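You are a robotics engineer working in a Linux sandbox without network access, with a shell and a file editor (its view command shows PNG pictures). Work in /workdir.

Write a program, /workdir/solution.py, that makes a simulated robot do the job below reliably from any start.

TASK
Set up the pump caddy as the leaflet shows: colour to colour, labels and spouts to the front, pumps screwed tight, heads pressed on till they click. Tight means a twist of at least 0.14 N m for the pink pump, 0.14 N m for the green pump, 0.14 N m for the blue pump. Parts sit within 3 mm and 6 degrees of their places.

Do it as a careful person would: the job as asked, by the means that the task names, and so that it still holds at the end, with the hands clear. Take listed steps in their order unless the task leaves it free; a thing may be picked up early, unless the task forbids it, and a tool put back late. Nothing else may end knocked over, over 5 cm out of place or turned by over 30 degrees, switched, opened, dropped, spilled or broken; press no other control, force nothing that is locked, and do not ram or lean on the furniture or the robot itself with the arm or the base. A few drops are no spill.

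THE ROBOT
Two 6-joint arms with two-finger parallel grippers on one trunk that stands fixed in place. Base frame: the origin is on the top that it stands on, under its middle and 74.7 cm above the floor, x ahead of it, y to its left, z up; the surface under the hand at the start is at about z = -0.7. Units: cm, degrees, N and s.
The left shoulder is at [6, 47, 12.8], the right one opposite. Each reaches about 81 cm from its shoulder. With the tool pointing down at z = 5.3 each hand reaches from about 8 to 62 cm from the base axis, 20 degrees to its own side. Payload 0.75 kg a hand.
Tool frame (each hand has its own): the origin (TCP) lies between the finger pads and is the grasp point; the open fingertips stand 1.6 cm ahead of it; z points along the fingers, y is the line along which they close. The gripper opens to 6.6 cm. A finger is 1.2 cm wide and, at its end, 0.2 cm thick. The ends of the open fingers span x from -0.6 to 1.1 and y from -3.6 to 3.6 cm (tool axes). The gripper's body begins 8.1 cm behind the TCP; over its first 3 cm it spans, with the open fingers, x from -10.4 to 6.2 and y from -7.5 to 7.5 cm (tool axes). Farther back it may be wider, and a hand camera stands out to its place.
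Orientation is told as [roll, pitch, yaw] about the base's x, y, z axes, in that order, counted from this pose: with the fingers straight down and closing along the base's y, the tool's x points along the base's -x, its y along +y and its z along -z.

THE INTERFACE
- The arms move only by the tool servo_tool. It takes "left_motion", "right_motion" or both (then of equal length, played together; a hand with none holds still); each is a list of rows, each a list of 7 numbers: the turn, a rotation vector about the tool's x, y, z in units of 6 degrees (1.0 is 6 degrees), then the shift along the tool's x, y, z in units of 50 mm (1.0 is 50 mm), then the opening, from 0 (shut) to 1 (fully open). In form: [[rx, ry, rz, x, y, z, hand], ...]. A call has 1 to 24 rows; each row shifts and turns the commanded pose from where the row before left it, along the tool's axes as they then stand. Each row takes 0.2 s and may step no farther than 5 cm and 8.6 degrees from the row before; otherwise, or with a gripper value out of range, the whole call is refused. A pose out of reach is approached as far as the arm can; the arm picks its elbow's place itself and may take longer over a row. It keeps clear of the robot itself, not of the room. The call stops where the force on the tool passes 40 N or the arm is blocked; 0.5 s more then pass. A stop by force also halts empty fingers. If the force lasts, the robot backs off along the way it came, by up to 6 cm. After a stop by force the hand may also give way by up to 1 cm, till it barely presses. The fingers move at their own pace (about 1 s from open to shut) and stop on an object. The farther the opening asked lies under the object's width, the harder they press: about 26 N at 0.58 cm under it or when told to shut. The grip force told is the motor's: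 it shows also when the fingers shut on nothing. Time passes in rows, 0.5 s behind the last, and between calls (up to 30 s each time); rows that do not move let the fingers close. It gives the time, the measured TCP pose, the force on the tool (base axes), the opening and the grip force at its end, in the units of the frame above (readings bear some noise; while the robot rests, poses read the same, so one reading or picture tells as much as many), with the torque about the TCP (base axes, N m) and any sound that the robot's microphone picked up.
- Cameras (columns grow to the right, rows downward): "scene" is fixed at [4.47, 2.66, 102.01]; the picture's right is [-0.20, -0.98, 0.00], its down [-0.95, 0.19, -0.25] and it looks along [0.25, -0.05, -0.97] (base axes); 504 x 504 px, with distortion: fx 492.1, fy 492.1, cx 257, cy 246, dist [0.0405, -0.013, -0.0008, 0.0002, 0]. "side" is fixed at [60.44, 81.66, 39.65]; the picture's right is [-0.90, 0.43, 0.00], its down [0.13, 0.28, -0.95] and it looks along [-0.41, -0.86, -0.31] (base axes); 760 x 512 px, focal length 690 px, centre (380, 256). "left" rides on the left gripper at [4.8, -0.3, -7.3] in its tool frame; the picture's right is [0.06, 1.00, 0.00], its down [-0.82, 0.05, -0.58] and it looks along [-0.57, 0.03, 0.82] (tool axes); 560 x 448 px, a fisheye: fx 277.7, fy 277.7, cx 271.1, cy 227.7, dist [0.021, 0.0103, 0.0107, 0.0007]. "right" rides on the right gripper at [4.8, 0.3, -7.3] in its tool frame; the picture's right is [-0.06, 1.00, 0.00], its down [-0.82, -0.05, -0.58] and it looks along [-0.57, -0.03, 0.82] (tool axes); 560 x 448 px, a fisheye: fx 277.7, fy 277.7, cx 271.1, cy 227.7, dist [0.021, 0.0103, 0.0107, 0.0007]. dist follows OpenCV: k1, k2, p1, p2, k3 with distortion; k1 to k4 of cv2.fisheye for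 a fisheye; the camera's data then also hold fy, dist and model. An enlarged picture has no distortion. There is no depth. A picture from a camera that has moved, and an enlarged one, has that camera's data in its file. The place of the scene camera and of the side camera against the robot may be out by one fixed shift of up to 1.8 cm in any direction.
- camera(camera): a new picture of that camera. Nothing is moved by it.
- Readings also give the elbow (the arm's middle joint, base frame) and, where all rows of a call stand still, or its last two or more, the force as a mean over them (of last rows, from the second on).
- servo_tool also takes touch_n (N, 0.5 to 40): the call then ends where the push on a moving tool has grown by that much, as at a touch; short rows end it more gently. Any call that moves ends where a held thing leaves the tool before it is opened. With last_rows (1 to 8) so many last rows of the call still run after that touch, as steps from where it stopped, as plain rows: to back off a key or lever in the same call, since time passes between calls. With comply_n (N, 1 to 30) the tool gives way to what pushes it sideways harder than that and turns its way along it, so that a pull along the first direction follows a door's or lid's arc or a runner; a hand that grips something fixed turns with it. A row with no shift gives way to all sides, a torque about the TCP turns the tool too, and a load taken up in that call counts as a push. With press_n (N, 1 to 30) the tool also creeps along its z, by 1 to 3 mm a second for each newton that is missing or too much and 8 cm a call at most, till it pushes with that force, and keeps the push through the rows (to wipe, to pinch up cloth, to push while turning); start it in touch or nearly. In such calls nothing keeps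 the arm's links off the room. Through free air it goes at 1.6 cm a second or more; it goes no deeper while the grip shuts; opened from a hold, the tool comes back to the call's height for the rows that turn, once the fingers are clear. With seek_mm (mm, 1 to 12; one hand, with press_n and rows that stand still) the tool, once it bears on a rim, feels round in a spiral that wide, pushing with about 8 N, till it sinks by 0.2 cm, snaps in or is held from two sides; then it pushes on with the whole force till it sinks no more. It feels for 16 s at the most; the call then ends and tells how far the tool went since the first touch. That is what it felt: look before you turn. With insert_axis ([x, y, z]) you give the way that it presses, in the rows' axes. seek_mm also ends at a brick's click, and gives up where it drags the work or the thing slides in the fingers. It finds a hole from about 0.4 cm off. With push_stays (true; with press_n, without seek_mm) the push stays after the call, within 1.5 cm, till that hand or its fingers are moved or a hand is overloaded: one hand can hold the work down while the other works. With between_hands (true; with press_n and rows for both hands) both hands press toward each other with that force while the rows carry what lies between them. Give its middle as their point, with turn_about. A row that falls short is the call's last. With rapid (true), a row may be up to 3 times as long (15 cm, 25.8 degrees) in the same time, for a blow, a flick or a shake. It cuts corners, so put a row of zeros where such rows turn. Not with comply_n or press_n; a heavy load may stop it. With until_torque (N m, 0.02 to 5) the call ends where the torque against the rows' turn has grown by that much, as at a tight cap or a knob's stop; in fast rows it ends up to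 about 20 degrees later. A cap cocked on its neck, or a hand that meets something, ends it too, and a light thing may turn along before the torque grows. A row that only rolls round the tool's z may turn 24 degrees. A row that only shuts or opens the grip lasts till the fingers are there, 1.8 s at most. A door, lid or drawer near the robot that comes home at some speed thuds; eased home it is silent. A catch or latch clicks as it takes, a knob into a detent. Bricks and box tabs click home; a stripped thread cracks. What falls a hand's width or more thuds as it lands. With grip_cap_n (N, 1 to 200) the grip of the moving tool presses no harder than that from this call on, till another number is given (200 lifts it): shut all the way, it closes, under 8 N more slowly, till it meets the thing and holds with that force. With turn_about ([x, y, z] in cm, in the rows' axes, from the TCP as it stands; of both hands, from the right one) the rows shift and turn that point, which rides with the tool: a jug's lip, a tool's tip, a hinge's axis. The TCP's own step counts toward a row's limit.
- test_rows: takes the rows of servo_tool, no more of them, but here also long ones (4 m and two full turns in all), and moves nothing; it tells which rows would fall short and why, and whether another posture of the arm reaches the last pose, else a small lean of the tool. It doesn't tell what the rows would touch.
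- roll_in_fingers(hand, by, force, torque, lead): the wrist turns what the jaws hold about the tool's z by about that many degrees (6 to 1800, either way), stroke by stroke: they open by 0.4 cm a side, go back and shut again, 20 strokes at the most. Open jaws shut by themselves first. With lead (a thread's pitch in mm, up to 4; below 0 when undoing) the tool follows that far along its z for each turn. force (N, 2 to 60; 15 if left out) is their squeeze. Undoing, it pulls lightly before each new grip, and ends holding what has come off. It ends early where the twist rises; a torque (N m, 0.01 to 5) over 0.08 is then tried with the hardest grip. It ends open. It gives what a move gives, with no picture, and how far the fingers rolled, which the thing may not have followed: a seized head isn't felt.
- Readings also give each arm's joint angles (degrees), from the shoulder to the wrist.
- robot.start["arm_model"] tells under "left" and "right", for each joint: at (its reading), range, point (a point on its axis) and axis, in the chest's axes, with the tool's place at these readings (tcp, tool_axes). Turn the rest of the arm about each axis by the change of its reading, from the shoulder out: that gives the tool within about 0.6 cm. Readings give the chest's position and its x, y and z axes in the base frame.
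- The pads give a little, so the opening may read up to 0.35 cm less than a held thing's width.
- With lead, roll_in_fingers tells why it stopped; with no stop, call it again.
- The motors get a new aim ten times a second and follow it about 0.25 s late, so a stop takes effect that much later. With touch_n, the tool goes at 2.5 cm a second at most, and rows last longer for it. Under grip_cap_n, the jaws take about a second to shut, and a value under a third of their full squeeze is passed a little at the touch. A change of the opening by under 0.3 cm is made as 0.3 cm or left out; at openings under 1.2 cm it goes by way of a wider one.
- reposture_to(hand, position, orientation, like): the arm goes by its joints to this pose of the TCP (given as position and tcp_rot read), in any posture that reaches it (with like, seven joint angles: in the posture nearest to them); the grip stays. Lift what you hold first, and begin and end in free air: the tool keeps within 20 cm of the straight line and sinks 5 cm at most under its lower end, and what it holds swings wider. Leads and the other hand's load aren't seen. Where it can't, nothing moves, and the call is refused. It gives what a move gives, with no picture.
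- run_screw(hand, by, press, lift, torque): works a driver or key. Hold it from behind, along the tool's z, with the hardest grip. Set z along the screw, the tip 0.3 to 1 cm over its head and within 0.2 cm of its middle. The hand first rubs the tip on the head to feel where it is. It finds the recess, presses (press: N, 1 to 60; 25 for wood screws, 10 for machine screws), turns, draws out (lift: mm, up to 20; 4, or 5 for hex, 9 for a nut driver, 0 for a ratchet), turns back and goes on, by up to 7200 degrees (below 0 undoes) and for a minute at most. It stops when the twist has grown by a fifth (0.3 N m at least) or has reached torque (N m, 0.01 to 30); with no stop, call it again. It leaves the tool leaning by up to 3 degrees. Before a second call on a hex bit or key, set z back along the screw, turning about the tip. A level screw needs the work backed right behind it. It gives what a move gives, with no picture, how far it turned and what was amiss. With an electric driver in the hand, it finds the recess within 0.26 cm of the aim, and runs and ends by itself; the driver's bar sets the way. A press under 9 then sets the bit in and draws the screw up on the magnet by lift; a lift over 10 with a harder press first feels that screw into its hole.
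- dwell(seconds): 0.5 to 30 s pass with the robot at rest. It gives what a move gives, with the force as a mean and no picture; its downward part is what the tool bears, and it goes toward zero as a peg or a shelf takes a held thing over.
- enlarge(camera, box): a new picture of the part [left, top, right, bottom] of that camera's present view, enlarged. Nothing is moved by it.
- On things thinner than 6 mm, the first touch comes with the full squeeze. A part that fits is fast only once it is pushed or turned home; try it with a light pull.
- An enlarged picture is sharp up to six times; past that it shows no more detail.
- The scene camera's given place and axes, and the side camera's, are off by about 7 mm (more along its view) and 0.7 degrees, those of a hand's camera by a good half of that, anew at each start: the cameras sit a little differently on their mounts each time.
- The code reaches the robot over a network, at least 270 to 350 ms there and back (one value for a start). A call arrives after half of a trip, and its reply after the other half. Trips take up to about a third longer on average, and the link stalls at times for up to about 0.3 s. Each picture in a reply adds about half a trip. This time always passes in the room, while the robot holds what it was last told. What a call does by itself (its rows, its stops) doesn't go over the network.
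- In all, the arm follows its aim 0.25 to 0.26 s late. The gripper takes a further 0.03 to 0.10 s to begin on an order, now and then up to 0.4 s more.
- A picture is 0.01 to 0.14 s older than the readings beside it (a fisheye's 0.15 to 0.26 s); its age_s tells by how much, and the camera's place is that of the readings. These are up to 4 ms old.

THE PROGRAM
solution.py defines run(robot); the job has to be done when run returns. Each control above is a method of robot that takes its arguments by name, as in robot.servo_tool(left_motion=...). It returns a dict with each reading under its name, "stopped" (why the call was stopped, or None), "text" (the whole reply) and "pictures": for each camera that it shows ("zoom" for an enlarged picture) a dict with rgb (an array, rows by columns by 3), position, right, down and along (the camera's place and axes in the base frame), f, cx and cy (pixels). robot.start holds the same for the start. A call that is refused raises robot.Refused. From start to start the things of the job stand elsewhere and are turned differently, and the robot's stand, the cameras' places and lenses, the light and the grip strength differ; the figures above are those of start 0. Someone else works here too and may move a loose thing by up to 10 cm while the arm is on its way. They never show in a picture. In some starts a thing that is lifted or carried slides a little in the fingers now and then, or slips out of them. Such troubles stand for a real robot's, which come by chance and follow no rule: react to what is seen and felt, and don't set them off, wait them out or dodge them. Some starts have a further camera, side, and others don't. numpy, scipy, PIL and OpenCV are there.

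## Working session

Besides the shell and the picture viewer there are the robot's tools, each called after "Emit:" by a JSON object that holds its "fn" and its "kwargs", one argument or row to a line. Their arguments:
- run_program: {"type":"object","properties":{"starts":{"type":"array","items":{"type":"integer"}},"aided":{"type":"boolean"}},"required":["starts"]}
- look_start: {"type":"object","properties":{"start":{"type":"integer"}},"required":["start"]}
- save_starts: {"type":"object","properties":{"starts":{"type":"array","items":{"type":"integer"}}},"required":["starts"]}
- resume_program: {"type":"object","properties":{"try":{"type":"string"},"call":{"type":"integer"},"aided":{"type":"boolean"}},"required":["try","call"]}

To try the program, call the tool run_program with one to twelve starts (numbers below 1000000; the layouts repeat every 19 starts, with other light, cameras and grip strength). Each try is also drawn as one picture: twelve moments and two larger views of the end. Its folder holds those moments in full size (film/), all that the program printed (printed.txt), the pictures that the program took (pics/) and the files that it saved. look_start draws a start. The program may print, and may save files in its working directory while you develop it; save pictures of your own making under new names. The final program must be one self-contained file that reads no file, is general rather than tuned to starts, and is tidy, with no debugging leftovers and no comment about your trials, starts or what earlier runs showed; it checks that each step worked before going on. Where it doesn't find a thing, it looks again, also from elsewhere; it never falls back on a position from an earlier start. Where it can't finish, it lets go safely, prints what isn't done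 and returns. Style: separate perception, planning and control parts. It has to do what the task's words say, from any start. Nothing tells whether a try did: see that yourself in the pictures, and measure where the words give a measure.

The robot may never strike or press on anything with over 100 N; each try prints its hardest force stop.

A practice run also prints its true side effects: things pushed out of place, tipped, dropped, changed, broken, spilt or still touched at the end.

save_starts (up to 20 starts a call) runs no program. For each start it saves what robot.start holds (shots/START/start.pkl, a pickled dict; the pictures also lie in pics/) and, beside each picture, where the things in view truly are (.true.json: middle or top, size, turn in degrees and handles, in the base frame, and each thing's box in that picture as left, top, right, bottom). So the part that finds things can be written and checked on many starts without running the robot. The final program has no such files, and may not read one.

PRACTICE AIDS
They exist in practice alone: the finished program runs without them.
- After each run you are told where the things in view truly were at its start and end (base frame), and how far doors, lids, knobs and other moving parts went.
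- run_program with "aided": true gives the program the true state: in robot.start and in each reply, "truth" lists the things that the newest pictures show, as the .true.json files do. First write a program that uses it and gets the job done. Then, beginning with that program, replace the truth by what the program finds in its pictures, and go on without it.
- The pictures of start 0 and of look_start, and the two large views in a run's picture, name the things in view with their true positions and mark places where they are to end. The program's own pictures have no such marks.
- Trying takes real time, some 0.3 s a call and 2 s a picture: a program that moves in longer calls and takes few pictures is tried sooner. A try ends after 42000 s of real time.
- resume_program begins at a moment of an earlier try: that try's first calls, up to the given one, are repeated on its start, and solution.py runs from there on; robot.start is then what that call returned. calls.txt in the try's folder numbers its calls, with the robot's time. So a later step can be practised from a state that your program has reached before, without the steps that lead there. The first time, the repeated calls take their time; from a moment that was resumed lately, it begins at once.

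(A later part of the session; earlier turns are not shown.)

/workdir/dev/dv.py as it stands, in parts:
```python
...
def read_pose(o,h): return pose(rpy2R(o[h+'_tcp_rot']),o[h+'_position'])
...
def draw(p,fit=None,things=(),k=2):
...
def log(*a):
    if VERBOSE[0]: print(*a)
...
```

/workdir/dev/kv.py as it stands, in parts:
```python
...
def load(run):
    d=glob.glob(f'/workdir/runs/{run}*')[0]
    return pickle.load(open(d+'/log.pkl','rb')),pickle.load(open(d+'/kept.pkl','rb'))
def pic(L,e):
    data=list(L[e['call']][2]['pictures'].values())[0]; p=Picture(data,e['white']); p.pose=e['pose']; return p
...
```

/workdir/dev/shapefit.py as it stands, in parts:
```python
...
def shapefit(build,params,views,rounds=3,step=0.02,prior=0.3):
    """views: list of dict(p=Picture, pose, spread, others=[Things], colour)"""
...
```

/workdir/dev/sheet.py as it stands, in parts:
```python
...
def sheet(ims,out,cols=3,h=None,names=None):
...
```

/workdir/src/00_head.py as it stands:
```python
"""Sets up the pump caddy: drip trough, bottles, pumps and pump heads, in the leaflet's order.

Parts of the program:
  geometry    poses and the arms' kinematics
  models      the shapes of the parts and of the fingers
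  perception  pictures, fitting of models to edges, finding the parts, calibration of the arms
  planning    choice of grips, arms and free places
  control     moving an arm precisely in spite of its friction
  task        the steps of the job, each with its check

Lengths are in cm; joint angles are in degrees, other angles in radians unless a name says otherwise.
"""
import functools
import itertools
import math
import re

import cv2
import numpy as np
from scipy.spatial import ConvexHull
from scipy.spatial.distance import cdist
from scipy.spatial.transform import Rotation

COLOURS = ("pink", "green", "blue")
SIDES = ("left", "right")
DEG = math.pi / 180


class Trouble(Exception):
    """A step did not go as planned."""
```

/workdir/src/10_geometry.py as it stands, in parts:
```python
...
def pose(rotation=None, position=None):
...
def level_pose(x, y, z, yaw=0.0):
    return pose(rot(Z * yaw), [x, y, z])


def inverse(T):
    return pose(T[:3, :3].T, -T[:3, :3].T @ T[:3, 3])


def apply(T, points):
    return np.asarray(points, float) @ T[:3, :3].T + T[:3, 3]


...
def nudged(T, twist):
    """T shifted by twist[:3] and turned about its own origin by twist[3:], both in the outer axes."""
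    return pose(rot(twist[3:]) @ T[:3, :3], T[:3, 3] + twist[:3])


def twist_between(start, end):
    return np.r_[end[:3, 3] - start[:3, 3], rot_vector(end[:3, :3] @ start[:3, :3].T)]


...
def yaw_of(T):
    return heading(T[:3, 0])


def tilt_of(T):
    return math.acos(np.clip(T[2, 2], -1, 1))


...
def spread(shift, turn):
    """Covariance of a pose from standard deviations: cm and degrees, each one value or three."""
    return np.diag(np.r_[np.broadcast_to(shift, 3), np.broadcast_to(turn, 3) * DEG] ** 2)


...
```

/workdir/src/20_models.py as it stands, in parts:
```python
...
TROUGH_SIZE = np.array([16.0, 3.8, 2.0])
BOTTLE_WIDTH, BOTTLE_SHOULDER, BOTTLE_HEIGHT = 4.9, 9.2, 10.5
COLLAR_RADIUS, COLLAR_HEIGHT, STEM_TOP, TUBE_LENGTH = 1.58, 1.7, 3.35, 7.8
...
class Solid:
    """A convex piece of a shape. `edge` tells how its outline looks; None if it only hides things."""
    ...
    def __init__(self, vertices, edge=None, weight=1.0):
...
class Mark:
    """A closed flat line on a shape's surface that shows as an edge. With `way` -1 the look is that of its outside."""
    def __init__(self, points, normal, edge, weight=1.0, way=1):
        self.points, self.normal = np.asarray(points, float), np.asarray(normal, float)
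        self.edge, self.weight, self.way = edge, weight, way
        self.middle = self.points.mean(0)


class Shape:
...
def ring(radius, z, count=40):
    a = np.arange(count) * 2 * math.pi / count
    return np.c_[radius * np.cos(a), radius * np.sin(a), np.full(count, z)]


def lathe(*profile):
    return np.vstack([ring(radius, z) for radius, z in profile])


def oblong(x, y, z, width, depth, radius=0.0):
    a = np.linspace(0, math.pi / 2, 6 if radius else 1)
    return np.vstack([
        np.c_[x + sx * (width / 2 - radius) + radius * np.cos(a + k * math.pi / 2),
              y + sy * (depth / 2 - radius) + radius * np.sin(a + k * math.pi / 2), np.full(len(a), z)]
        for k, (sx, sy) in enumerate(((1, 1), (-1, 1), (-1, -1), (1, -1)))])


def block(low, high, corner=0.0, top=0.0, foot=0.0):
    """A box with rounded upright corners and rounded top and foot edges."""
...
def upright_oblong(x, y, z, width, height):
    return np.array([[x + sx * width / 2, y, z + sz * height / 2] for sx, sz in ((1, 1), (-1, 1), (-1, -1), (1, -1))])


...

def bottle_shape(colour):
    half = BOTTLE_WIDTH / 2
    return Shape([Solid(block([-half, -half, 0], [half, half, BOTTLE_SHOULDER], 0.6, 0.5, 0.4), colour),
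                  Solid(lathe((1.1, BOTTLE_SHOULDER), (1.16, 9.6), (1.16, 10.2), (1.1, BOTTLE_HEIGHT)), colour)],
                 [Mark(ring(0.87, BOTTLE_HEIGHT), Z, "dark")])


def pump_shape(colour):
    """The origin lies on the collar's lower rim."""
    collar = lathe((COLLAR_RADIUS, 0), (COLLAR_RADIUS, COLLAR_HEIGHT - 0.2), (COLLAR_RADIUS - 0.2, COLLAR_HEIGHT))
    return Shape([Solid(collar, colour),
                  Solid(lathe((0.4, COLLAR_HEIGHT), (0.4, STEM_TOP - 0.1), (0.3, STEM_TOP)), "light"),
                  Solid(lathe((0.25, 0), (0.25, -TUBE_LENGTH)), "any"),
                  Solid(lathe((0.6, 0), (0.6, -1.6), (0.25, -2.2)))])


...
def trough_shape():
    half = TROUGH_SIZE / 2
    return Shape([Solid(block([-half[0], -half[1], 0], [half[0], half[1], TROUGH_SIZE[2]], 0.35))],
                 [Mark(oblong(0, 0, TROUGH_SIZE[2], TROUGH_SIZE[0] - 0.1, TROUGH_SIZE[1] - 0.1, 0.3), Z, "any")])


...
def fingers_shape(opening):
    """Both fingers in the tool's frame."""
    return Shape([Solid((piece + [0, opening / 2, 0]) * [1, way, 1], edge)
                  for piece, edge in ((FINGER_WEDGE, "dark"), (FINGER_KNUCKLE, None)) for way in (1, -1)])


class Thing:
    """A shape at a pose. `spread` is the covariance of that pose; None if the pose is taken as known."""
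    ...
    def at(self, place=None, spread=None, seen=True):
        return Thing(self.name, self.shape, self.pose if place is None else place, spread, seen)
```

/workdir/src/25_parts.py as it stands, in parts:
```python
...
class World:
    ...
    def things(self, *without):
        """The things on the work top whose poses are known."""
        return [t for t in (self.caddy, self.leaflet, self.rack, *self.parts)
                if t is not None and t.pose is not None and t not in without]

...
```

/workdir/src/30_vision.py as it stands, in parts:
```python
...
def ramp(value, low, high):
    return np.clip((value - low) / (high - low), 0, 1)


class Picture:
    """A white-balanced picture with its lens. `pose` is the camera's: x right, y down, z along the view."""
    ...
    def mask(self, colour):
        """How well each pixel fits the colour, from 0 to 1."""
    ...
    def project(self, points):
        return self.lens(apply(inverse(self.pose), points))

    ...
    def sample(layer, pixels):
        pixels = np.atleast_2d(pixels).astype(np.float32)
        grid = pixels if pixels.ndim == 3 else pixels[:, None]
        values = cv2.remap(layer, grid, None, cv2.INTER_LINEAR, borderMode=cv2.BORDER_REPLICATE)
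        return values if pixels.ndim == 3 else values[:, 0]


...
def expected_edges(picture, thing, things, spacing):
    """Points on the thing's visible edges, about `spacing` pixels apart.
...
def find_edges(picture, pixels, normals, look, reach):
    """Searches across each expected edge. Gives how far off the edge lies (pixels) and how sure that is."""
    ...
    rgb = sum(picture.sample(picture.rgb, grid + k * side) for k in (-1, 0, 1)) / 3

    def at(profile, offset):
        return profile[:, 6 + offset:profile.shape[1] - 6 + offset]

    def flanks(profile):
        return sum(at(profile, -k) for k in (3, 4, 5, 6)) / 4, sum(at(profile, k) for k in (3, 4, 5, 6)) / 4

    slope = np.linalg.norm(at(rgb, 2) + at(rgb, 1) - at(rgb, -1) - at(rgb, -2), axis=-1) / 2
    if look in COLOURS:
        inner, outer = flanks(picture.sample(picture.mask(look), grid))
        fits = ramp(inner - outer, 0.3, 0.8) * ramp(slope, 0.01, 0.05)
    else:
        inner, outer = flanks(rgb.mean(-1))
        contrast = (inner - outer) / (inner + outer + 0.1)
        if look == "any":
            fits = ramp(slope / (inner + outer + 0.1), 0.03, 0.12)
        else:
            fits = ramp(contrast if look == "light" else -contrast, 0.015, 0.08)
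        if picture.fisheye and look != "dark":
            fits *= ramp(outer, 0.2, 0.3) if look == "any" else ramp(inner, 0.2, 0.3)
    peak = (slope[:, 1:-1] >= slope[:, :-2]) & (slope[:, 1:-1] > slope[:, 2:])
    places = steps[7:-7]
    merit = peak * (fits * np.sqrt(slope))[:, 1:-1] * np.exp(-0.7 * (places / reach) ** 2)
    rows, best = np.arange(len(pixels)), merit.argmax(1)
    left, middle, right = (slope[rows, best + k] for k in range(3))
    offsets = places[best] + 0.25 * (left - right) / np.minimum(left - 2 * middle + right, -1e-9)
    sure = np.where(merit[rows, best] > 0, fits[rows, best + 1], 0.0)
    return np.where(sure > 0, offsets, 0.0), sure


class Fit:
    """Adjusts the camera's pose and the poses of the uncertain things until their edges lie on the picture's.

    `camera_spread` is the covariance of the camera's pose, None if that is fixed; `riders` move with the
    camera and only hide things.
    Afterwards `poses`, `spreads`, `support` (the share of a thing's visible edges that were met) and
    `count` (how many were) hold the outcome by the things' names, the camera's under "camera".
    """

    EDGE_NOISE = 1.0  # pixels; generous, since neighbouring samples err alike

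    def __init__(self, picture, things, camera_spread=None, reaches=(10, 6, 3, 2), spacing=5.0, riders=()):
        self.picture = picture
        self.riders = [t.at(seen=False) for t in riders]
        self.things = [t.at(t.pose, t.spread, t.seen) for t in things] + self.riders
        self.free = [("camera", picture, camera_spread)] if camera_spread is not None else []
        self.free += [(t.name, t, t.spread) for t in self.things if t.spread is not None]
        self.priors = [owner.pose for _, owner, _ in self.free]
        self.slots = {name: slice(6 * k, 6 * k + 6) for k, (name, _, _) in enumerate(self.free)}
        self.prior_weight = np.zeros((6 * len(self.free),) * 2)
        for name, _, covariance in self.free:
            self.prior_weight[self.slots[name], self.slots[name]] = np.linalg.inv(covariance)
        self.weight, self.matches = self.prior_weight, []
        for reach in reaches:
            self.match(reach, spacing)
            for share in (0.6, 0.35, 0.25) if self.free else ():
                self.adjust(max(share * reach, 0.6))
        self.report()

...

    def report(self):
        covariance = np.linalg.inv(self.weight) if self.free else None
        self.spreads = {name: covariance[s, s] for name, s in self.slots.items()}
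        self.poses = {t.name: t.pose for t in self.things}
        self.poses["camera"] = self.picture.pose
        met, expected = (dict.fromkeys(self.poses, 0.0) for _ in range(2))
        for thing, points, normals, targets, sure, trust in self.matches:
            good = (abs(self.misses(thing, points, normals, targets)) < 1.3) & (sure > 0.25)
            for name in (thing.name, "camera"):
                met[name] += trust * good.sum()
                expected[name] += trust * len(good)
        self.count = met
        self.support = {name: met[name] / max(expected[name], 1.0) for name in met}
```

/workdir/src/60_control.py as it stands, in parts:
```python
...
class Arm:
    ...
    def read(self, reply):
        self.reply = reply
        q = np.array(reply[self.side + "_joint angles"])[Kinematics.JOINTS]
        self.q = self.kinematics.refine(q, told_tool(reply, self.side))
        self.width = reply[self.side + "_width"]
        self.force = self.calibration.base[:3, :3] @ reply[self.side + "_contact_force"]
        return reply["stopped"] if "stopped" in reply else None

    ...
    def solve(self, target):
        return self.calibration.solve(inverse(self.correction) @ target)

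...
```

View /workdir/v/a.png

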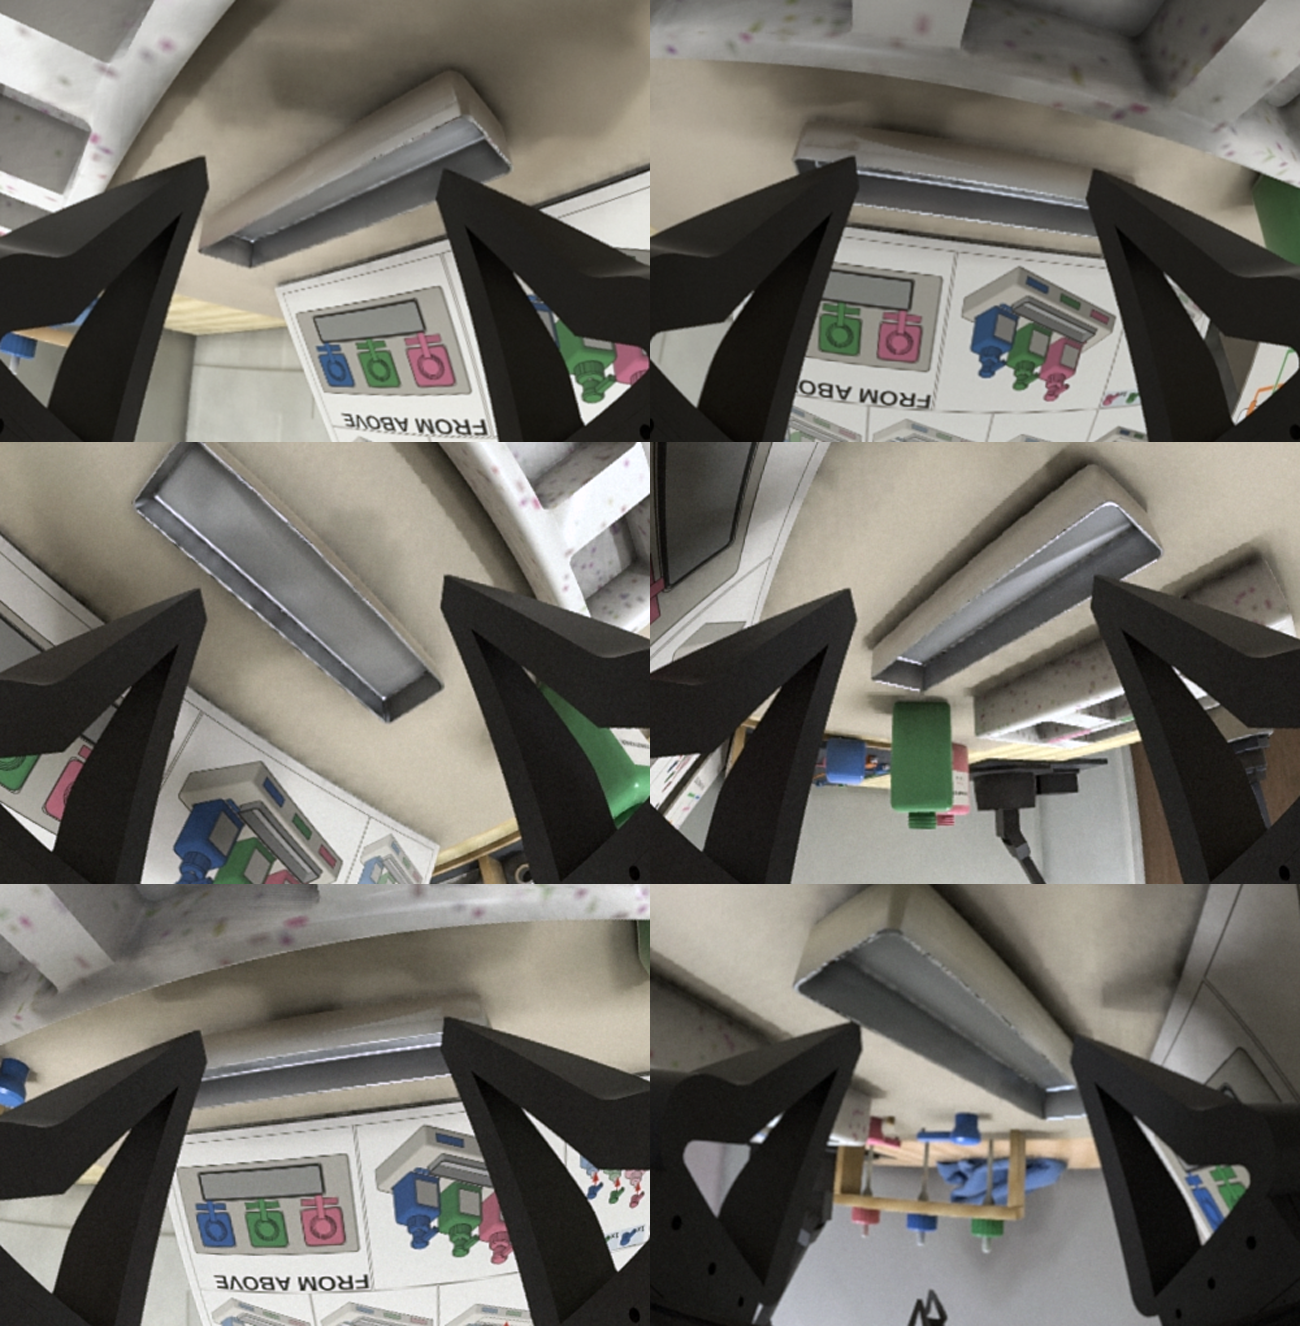

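```bash
cd /workdir && python3 - <<'EOF'
p='src/20_models.py'; s=open(p).read()
s=s.replace("BOTTLE_WIDTH, BOTTLE_SHOULDER, BOTTLE_HEIGHT = 4.9, 9.2, 10.5","BOTTLE_WIDTH, BOTTLE_SHOULDER, BOTTLE_HEIGHT = 4.84, 9.08, 10.5\nLABEL_HEIGHT, LABEL_SIZE = 5.75, (3.66, 4.28)")
old=s[s.index("def bottle_shape"):s.index("def pump_shape")]
s=s.replace(old,'''def bottle_shape(colour, labelled=False):
    half = BOTTLE_WIDTH / 2
    label = Mark(upright_oblong(0, -half - 0.02, LABEL_HEIGHT, *LABEL_SIZE), -Y, colour, way=-1)
    return Shape([Solid(block([-half, -half, 0], [half, half, BOTTLE_SHOULDER], 0.6, 0.55, 0.5), colour),
                  Solid(lathe((1.16, BOTTLE_SHOULDER), (1.16, 10.2), (1.1, BOTTLE_HEIGHT)), colour)],
                 [Mark(ring(0.875, BOTTLE_HEIGHT), Z, "dark")] + ([label] if labelled else []))


''')
s=s.replace('''(0.3, STEM_TOP)), "light"),''','''(0.3, STEM_TOP)), "any"),''')
s=s.replace('''TROUGH_SIZE[1] - 0.1, 0.3), Z, "any")])''','''TROUGH_SIZE[1] - 0.1, 0.3), Z, "grey")])''')
open(p,'w').write(s)

p='src/30_vision.py'; s=open(p).read()
old=s[s.index("    slope = np.linalg.norm(at(rgb, 2)"):s.index("    peak = (slope[:, 1:-1]")]
s=s.replace(old,'''    slope = np.linalg.norm(at(rgb, 2) + at(rgb, 1) - at(rgb, -1) - at(rgb, -2), axis=-1) / 2
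    inner, outer = flanks(rgb.mean(-1))
    plain = ramp(slope / (inner + outer + 0.1), 0.03, 0.12)
    if picture.fisheye:
        plain *= ramp(outer, 0.15, 0.25)
    if look in COLOURS:
        fits = ramp(np.subtract(*flanks(picture.sample(picture.mask(look), grid))), 0.3, 0.8) * ramp(slope, 0.01, 0.05)
    elif look == "grey":
        coolness = (rgb[..., 2] - rgb[..., 0]) / (rgb[..., 2] + rgb[..., 0] + 0.1)
        fits = ramp(np.subtract(*flanks(coolness)), 0.015, 0.05) * ramp(slope, 0.005, 0.03)
    elif look == "any":
        fits = plain
    else:
        fits = ramp((inner - outer) / (inner + outer + 0.1) * (1 if look == "light" else -1), 0.015, 0.08)
        if picture.fisheye and look == "light":
            fits *= ramp(inner, 0.2, 0.3)
    if reach < 3 and look != "dark":
        fits = np.maximum(fits, 0.5 * plain)  # gloss and shade can spoil an edge's look
''')
old=s[s.index("    def __init__(self, picture, things, camera_spread=None, reaches"):s.index("    def report(self)")]
s=s.replace(old,'''    def __init__(self, picture, things, camera_spread=None, riders=(), spacing=5.0):
        self.picture, self.spacing = picture, spacing
        self.riders = [t.at(seen=False) for t in riders]
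        self.things = [t.at(t.pose, t.spread, t.seen) for t in things] + self.riders
        self.free = [("camera", picture, camera_spread)] if camera_spread is not None else []
        self.free += [(t.name, t, t.spread) for t in self.things if t.spread is not None]
        self.priors = [owner.pose for _, owner, _ in self.free]
        self.slots = {name: slice(6 * k, 6 * k + 6) for k, (name, _, _) in enumerate(self.free)}
        self.weight = self.prior_weight = np.linalg.inv(block_diag(*[covariance for _, _, covariance in self.free]))
        self.match(self.LEAST_REACH)
        widest = np.clip(2.5 * self.blur(), 4.0, 60.0)
        for reach in np.geomspace(widest, self.LEAST_REACH, 2 + int(math.log(widest / self.LEAST_REACH, 1.7))):
            self.match(reach)
            for share in (0.6, 0.35, 0.25):
                self.adjust(max(share * reach, 0.6))
        self.report()

    def match(self, reach):
        self.matches = []
        for thing in self.things:
            edges = expected_edges(self.picture, thing, self.things, self.spacing) if thing.seen else []
            for points, normals, look, weight in edges:
                pixels = self.picture.project(apply(thing.pose, points))
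                offsets, sure = find_edges(self.picture, pixels, normals, look, reach)
                self.matches.append((thing, points, normals, (pixels * normals).sum(1) + offsets, sure, weight))

    def misses(self, thing, points, normals, targets):
        return targets - (self.picture.project(apply(thing.pose, points)) * normals).sum(1)

    def rates(self, thing, points, normals):
        """How far each edge point moves across its edge for each unknown."""
        world = apply(thing.pose, points)
        across = (self.picture.project(world[None] + np.vstack([np.zeros(3), 1e-3 * np.eye(3)])[:, None]) * normals).sum(-1)
        gradient = (across[1:] - across[0]).T / 1e-3
        J = np.zeros((len(points), len(self.weight)))
        if "camera" in self.slots:
            J[:, self.slots["camera"]] = -np.c_[gradient, np.cross(world - self.picture.pose[:3, 3], gradient)]
        if thing.name in self.slots:
            J[:, self.slots[thing.name]] = np.c_[gradient, np.cross(world - thing.pose[:3, 3], gradient)]
        return J

    def blur(self):
        """How many pixels the edges may lie from where they are expected."""
        if not self.matches:
            return 0.0
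        J = np.vstack([self.rates(*match[:3]) for match in self.matches])
        return math.sqrt((J @ np.linalg.inv(self.prior_weight) * J).sum(1).mean())

    def adjust(self, tolerance):
        weight = self.prior_weight.copy()
        pull = weight @ np.concatenate([twist_between(owner.pose, prior)
                                        for (_, owner, _), prior in zip(self.free, self.priors)])
        for thing, points, normals, targets, sure, trust in self.matches:
            J, miss = self.rates(thing, points, normals), self.misses(thing, points, normals, targets)
            w = sure * trust / (1 + (miss / tolerance) ** 2) ** 2 / max(self.EDGE_NOISE, tolerance) ** 2
            weight += J.T @ (J * w[:, None])
            pull += J.T @ (miss * w)
        step, camera = np.linalg.solve(weight, pull), self.picture.pose
        for name, owner, _ in self.free:
            owner.pose = nudged(owner.pose, step[self.slots[name]])
        for rider in self.riders:
            rider.pose = self.picture.pose @ inverse(camera) @ rider.pose
        self.weight = weight

''')
s=s.replace('''    EDGE_NOISE = 1.0  # pixels; generous, since neighbouring samples err alike
''','''    EDGE_NOISE = 1.0  # pixels; generous, since neighbouring samples err alike
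    LEAST_REACH = 2.2
''')
s=s.replace("covariance = np.linalg.inv(self.weight) if self.free else None","covariance = np.linalg.inv(self.weight)")
open(p,'w').write(s)
p='src/00_head.py'; s=open(p).read()
s=s.replace("from scipy.spatial import ConvexHull","from scipy.linalg import block_diag\nfrom scipy.spatial import ConvexHull")
open(p,'w').write(s)
EOF
cd dev; sed -i 's/f=Fit(p,\[th\]+v.get(.others.,\[\]),None,reaches=(4,2.5))/f=Fit(p,[th]+v.get("others",[]))/' shapefit.py
cat > t16.py <<'EOF'
from kv import *
from shapefit import shapefit
kind=sys.argv[1]
def fing(L,e,p):
    side=L[e['call']][1]['camera']
    return Thing('f',fingers_shape(6.6),p.pose@inverse(inverse(read_pose(L[0][2],side))@Picture(L[0][2]['pictures'][side]).told),seen=False)
if kind=='trough':
    P=dict(L=15.9,W=3.7,r=.3)
    def build(P,c): return Shape([Solid(block([-8,-1.9,0],[8,1.9,2],.35))],[Mark(oblong(0,0,2.0,P['L'],P['W'],P['r']),Z,'grey')])
    z=0
if kind=='pump':
    P=dict(r=1.58,h=1.7,ch=.2,cr=.2,sr=.4,st=3.35)
    def build(P,c): return Shape([Solid(lathe((P['r'],0),(P['r'],P['h']-P['ch']),(P['r']-P['cr'],P['h'])),c),Solid(lathe((P['sr'],P['h']),(P['sr'],P['st']-.1),(P['sr']-.1,P['st'])),'any')])
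    z=8.4
if kind=='head':
    P=dict(r=1.23,a=1.0,b=1.5,c=2.05,rt=1.05,hub=.95,w=.4,reach=4.25,s0=1.3,s1=2.1,sr=.2)
    def build(P,c): return Shape([Solid(lathe((P['hub'],P['a']),(P['r'],P['b']),(P['r'],P['c']),(P['rt'],2.3)),c),Solid(lathe((P['hub'],0),(P['hub'],P['a'])),c),Solid(block([-P['w'],-P['reach'],P['s0']],[P['w'],0,P['s1']],P['sr'],P['sr'],P['sr']),c)])
    z=0
views=[]
for run in('010_start0','010_start4'):
    L,K=load(run)
    for e in K:
        n,T,_=e['things'][0]
        if not n.endswith(kind): continue
        p=pic(L,e); c=n.split()[0]
        first=[x for x in K if x['things'][0][0]==n][0]['things'][0][1]
        T0=level_pose(*first[:2,3],z,yaw_of(first)); sp=spread([.6,.6,.2],[.4,.4,5])
        f=Fit(p,[Thing('t',build(P,c),T0,sp),fing(L,e,p)],spacing=4)
        print(run,e['call'],c,'sup %.2f'%f.support['t'],f.poses['t'][:3,3],round(yaw_of(f.poses['t'])/DEG,1),round(tilt_of(f.poses['t'])/DEG,1))
        if f.support['t']>0.55: views.append(dict(p=p,pose=level_pose(*f.poses['t'][:2,3],z,yaw_of(f.poses['t'])),spread=spread([.2,.2,.15],[.4,.4,2]),others=[fing(L,e,p)],colour=c))
P=shapefit(build,P,views);ims=[]
for v in views:
    f=v['fit'];im=draw(v['p'],f,k=3);px=v['p'].project(apply(v['last'],f.things[0].shape.vertices))*3
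    c=((px.min(0)+px.max(0))/2).astype(int);r=int(np.ptp(px,axis=0).max()/2+30);im=cv2.copyMakeBorder(im,r,r,r,r,0)[c[1]:c[1]+2*r,c[0]:c[0]+2*r];ims.append(im)
sheet(ims[:8],'/workdir/v/a.png',4,400)
EOF
python3 t16.py trough; python3 t16.py pump | tail -22;  python3 t16.py head | tail -22
```

```text
010_start0 43 trough sup 0.94 [-0.33 15.26  0.03] -0.3 0.2
010_start0 45 trough sup 0.75 [  0.20  14.88   0.30] -1.5 0.2
010_start0 47 trough sup 0.88 [  0.04  14.91   0.29] 0.0 0.1
010_start0 70 trough sup 0.96 [-0.04 14.53 -0.06] 0.3 0.5
010_start0 72 trough sup 0.87 [  0.02  14.69   0.11] -0.4 0.4
010_start0 75 trough sup 0.83 [  0.13  14.39   0.05] -0.7 0.1
010_start0 78 trough sup 0.92 [-0.03 14.60 -0.04] 0.1 0.1
010_start4 43 trough sup 0.83 [  5.04  14.79   0.30] 38.1 0.4
010_start4 45 trough sup 0.18 [  5.44  15.07   0.09] 37.4 0.1
010_start4 48 trough sup 0.14 [  5.10  14.89   0.01] 38.0 0.0
010_start4 70 trough sup 0.12 [  4.37  14.94   0.03] 38.3 0.0
010_start4 72 trough sup 0.11 [  4.68  14.79   0.10] 38.9 0.1
010_start4 75 trough sup 0.19 [  4.42  15.38   0.14] 42.8 0.1
010_start4 77 trough sup 0.16 [  5.00  15.23   0.10] 38.7 0.0
round 0 median |res| 0.349 739
round 1 median |res| 0.327 742
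round 2 median |res| 0.334 738
L=15.953(0.082), W=3.727(0.019), r=0.339(0.042)
010_start0 100 pink sup 0.90 [25.49 -2.96  8.49] 0.1 0.0
010_start0 103 pink sup 0.76 [25.51 -2.94  8.53] -0.5 0.0
010_start0 106 pink sup 0.71 [25.52 -2.95  8.54] -0.5 0.0
010_start0 109 pink sup 0.74 [25.41 -2.97  8.50] -0.6 0.0
010_start0 111 blue sup 0.99 [ 25.55   4.07   8.50] -4.2 0.1
010_start0 113 blue sup 0.97 [ 25.37   4.00   8.55] -3.6 0.1
010_start0 116 blue sup 0.79 [ 25.52   3.97   8.46] -3.7 0.1
010_start0 119 blue sup 0.93 [ 25.54   3.98   8.54] -4.7 0.1
010_start4 97 pink sup 0.96 [25.51 -2.89  8.47] 7.0 0.1
010_start4 100 pink sup 0.71 [25.50 -2.88  8.49] 6.8 0.1
010_start4 103 pink sup 0.83 [25.30 -3.00  8.54] 6.9 0.1
010_start4 106 pink sup 0.80 [25.39 -2.97  8.44] 7.0 0.1
010_start4 108 blue sup 0.96 [ 25.49   4.12   8.44] 4.9 0.0
010_start4 111 blue sup 0.97 [ 25.49   4.23   8.51] 4.9 0.1
010_start4 114 blue sup 0.84 [ 25.31   3.98   8.47] 4.6 0.1
010_start4 117 blue sup 0.82 [ 25.78   4.17   8.65] 5.3 0.1
round 0 median |res| 0.340 853
round 1 median |res| 0.224 857
round 2 median |res| 0.201 861
r=1.585(0.007), h=1.793(0.014), ch=0.223(0.023), cr=0.174(0.018), sr=0.392(0.005), st=3.387(0.017)
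010_start0 80 pink sup 0.93 [ 17.52   4.03   0.13] -0.3 0.0
010_start0 83 pink sup 0.99 [17.59  4.06 -0.08] 1.2 0.0
010_start0 85 pink sup 0.99 [17.59  4.06 -0.07] 1.3 0.1
010_start0 89 pink sup 1.00 [ 17.52   4.05   0.01] -0.2 0.1
010_start0 91 green sup 0.96 [17.44 -2.88 -0.09] 0.4 0.0
010_start0 94 green sup 0.96 [17.63 -2.89 -0.08] 1.5 0.1
010_start0 96 green sup 1.00 [17.59 -2.65 -0.06] -0.3 0.2
010_start0 98 green sup 0.90 [17.58 -2.79 -0.15] -0.2 0.1
010_start4 79 pink sup 0.93 [ 17.85   1.95   0.22] 99.3 0.0
010_start4 82 pink sup 0.00 [17.87  1.95 -0.00] 99.3 0.0
010_start4 84 pink sup 0.00 [ 17.87   1.95   0.00] 99.3 0.0
010_start4 86 pink sup 0.01 [ 17.85   1.97   0.00] 99.3 0.0
010_start4 88 green sup 0.97 [17.47 -2.88 -0.04] 0.1 0.0
010_start4 91 green sup 0.97 [17.56 -2.94 -0.04] 1.4 0.1
010_start4 93 green sup 0.85 [17.59 -2.90 -0.05] -0.3 0.1
010_start4 95 green sup 0.86 [17.53 -2.91 -0.01] 0.8 0.0
round 0 median |res| 0.249 681
round 1 median |res| 0.194 677
round 2 median |res| 0.185 673
r=1.249(0.008), a=1.035(0.061), b=1.598(0.044), c=2.067(0.029), rt=1.053(0.022), hub=0.938(0.013), w=0.418(0.008), reach=4.217(0.022), s0=1.330(0.028), s1=2.154(0.027), sr=0.274(0.040)
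```

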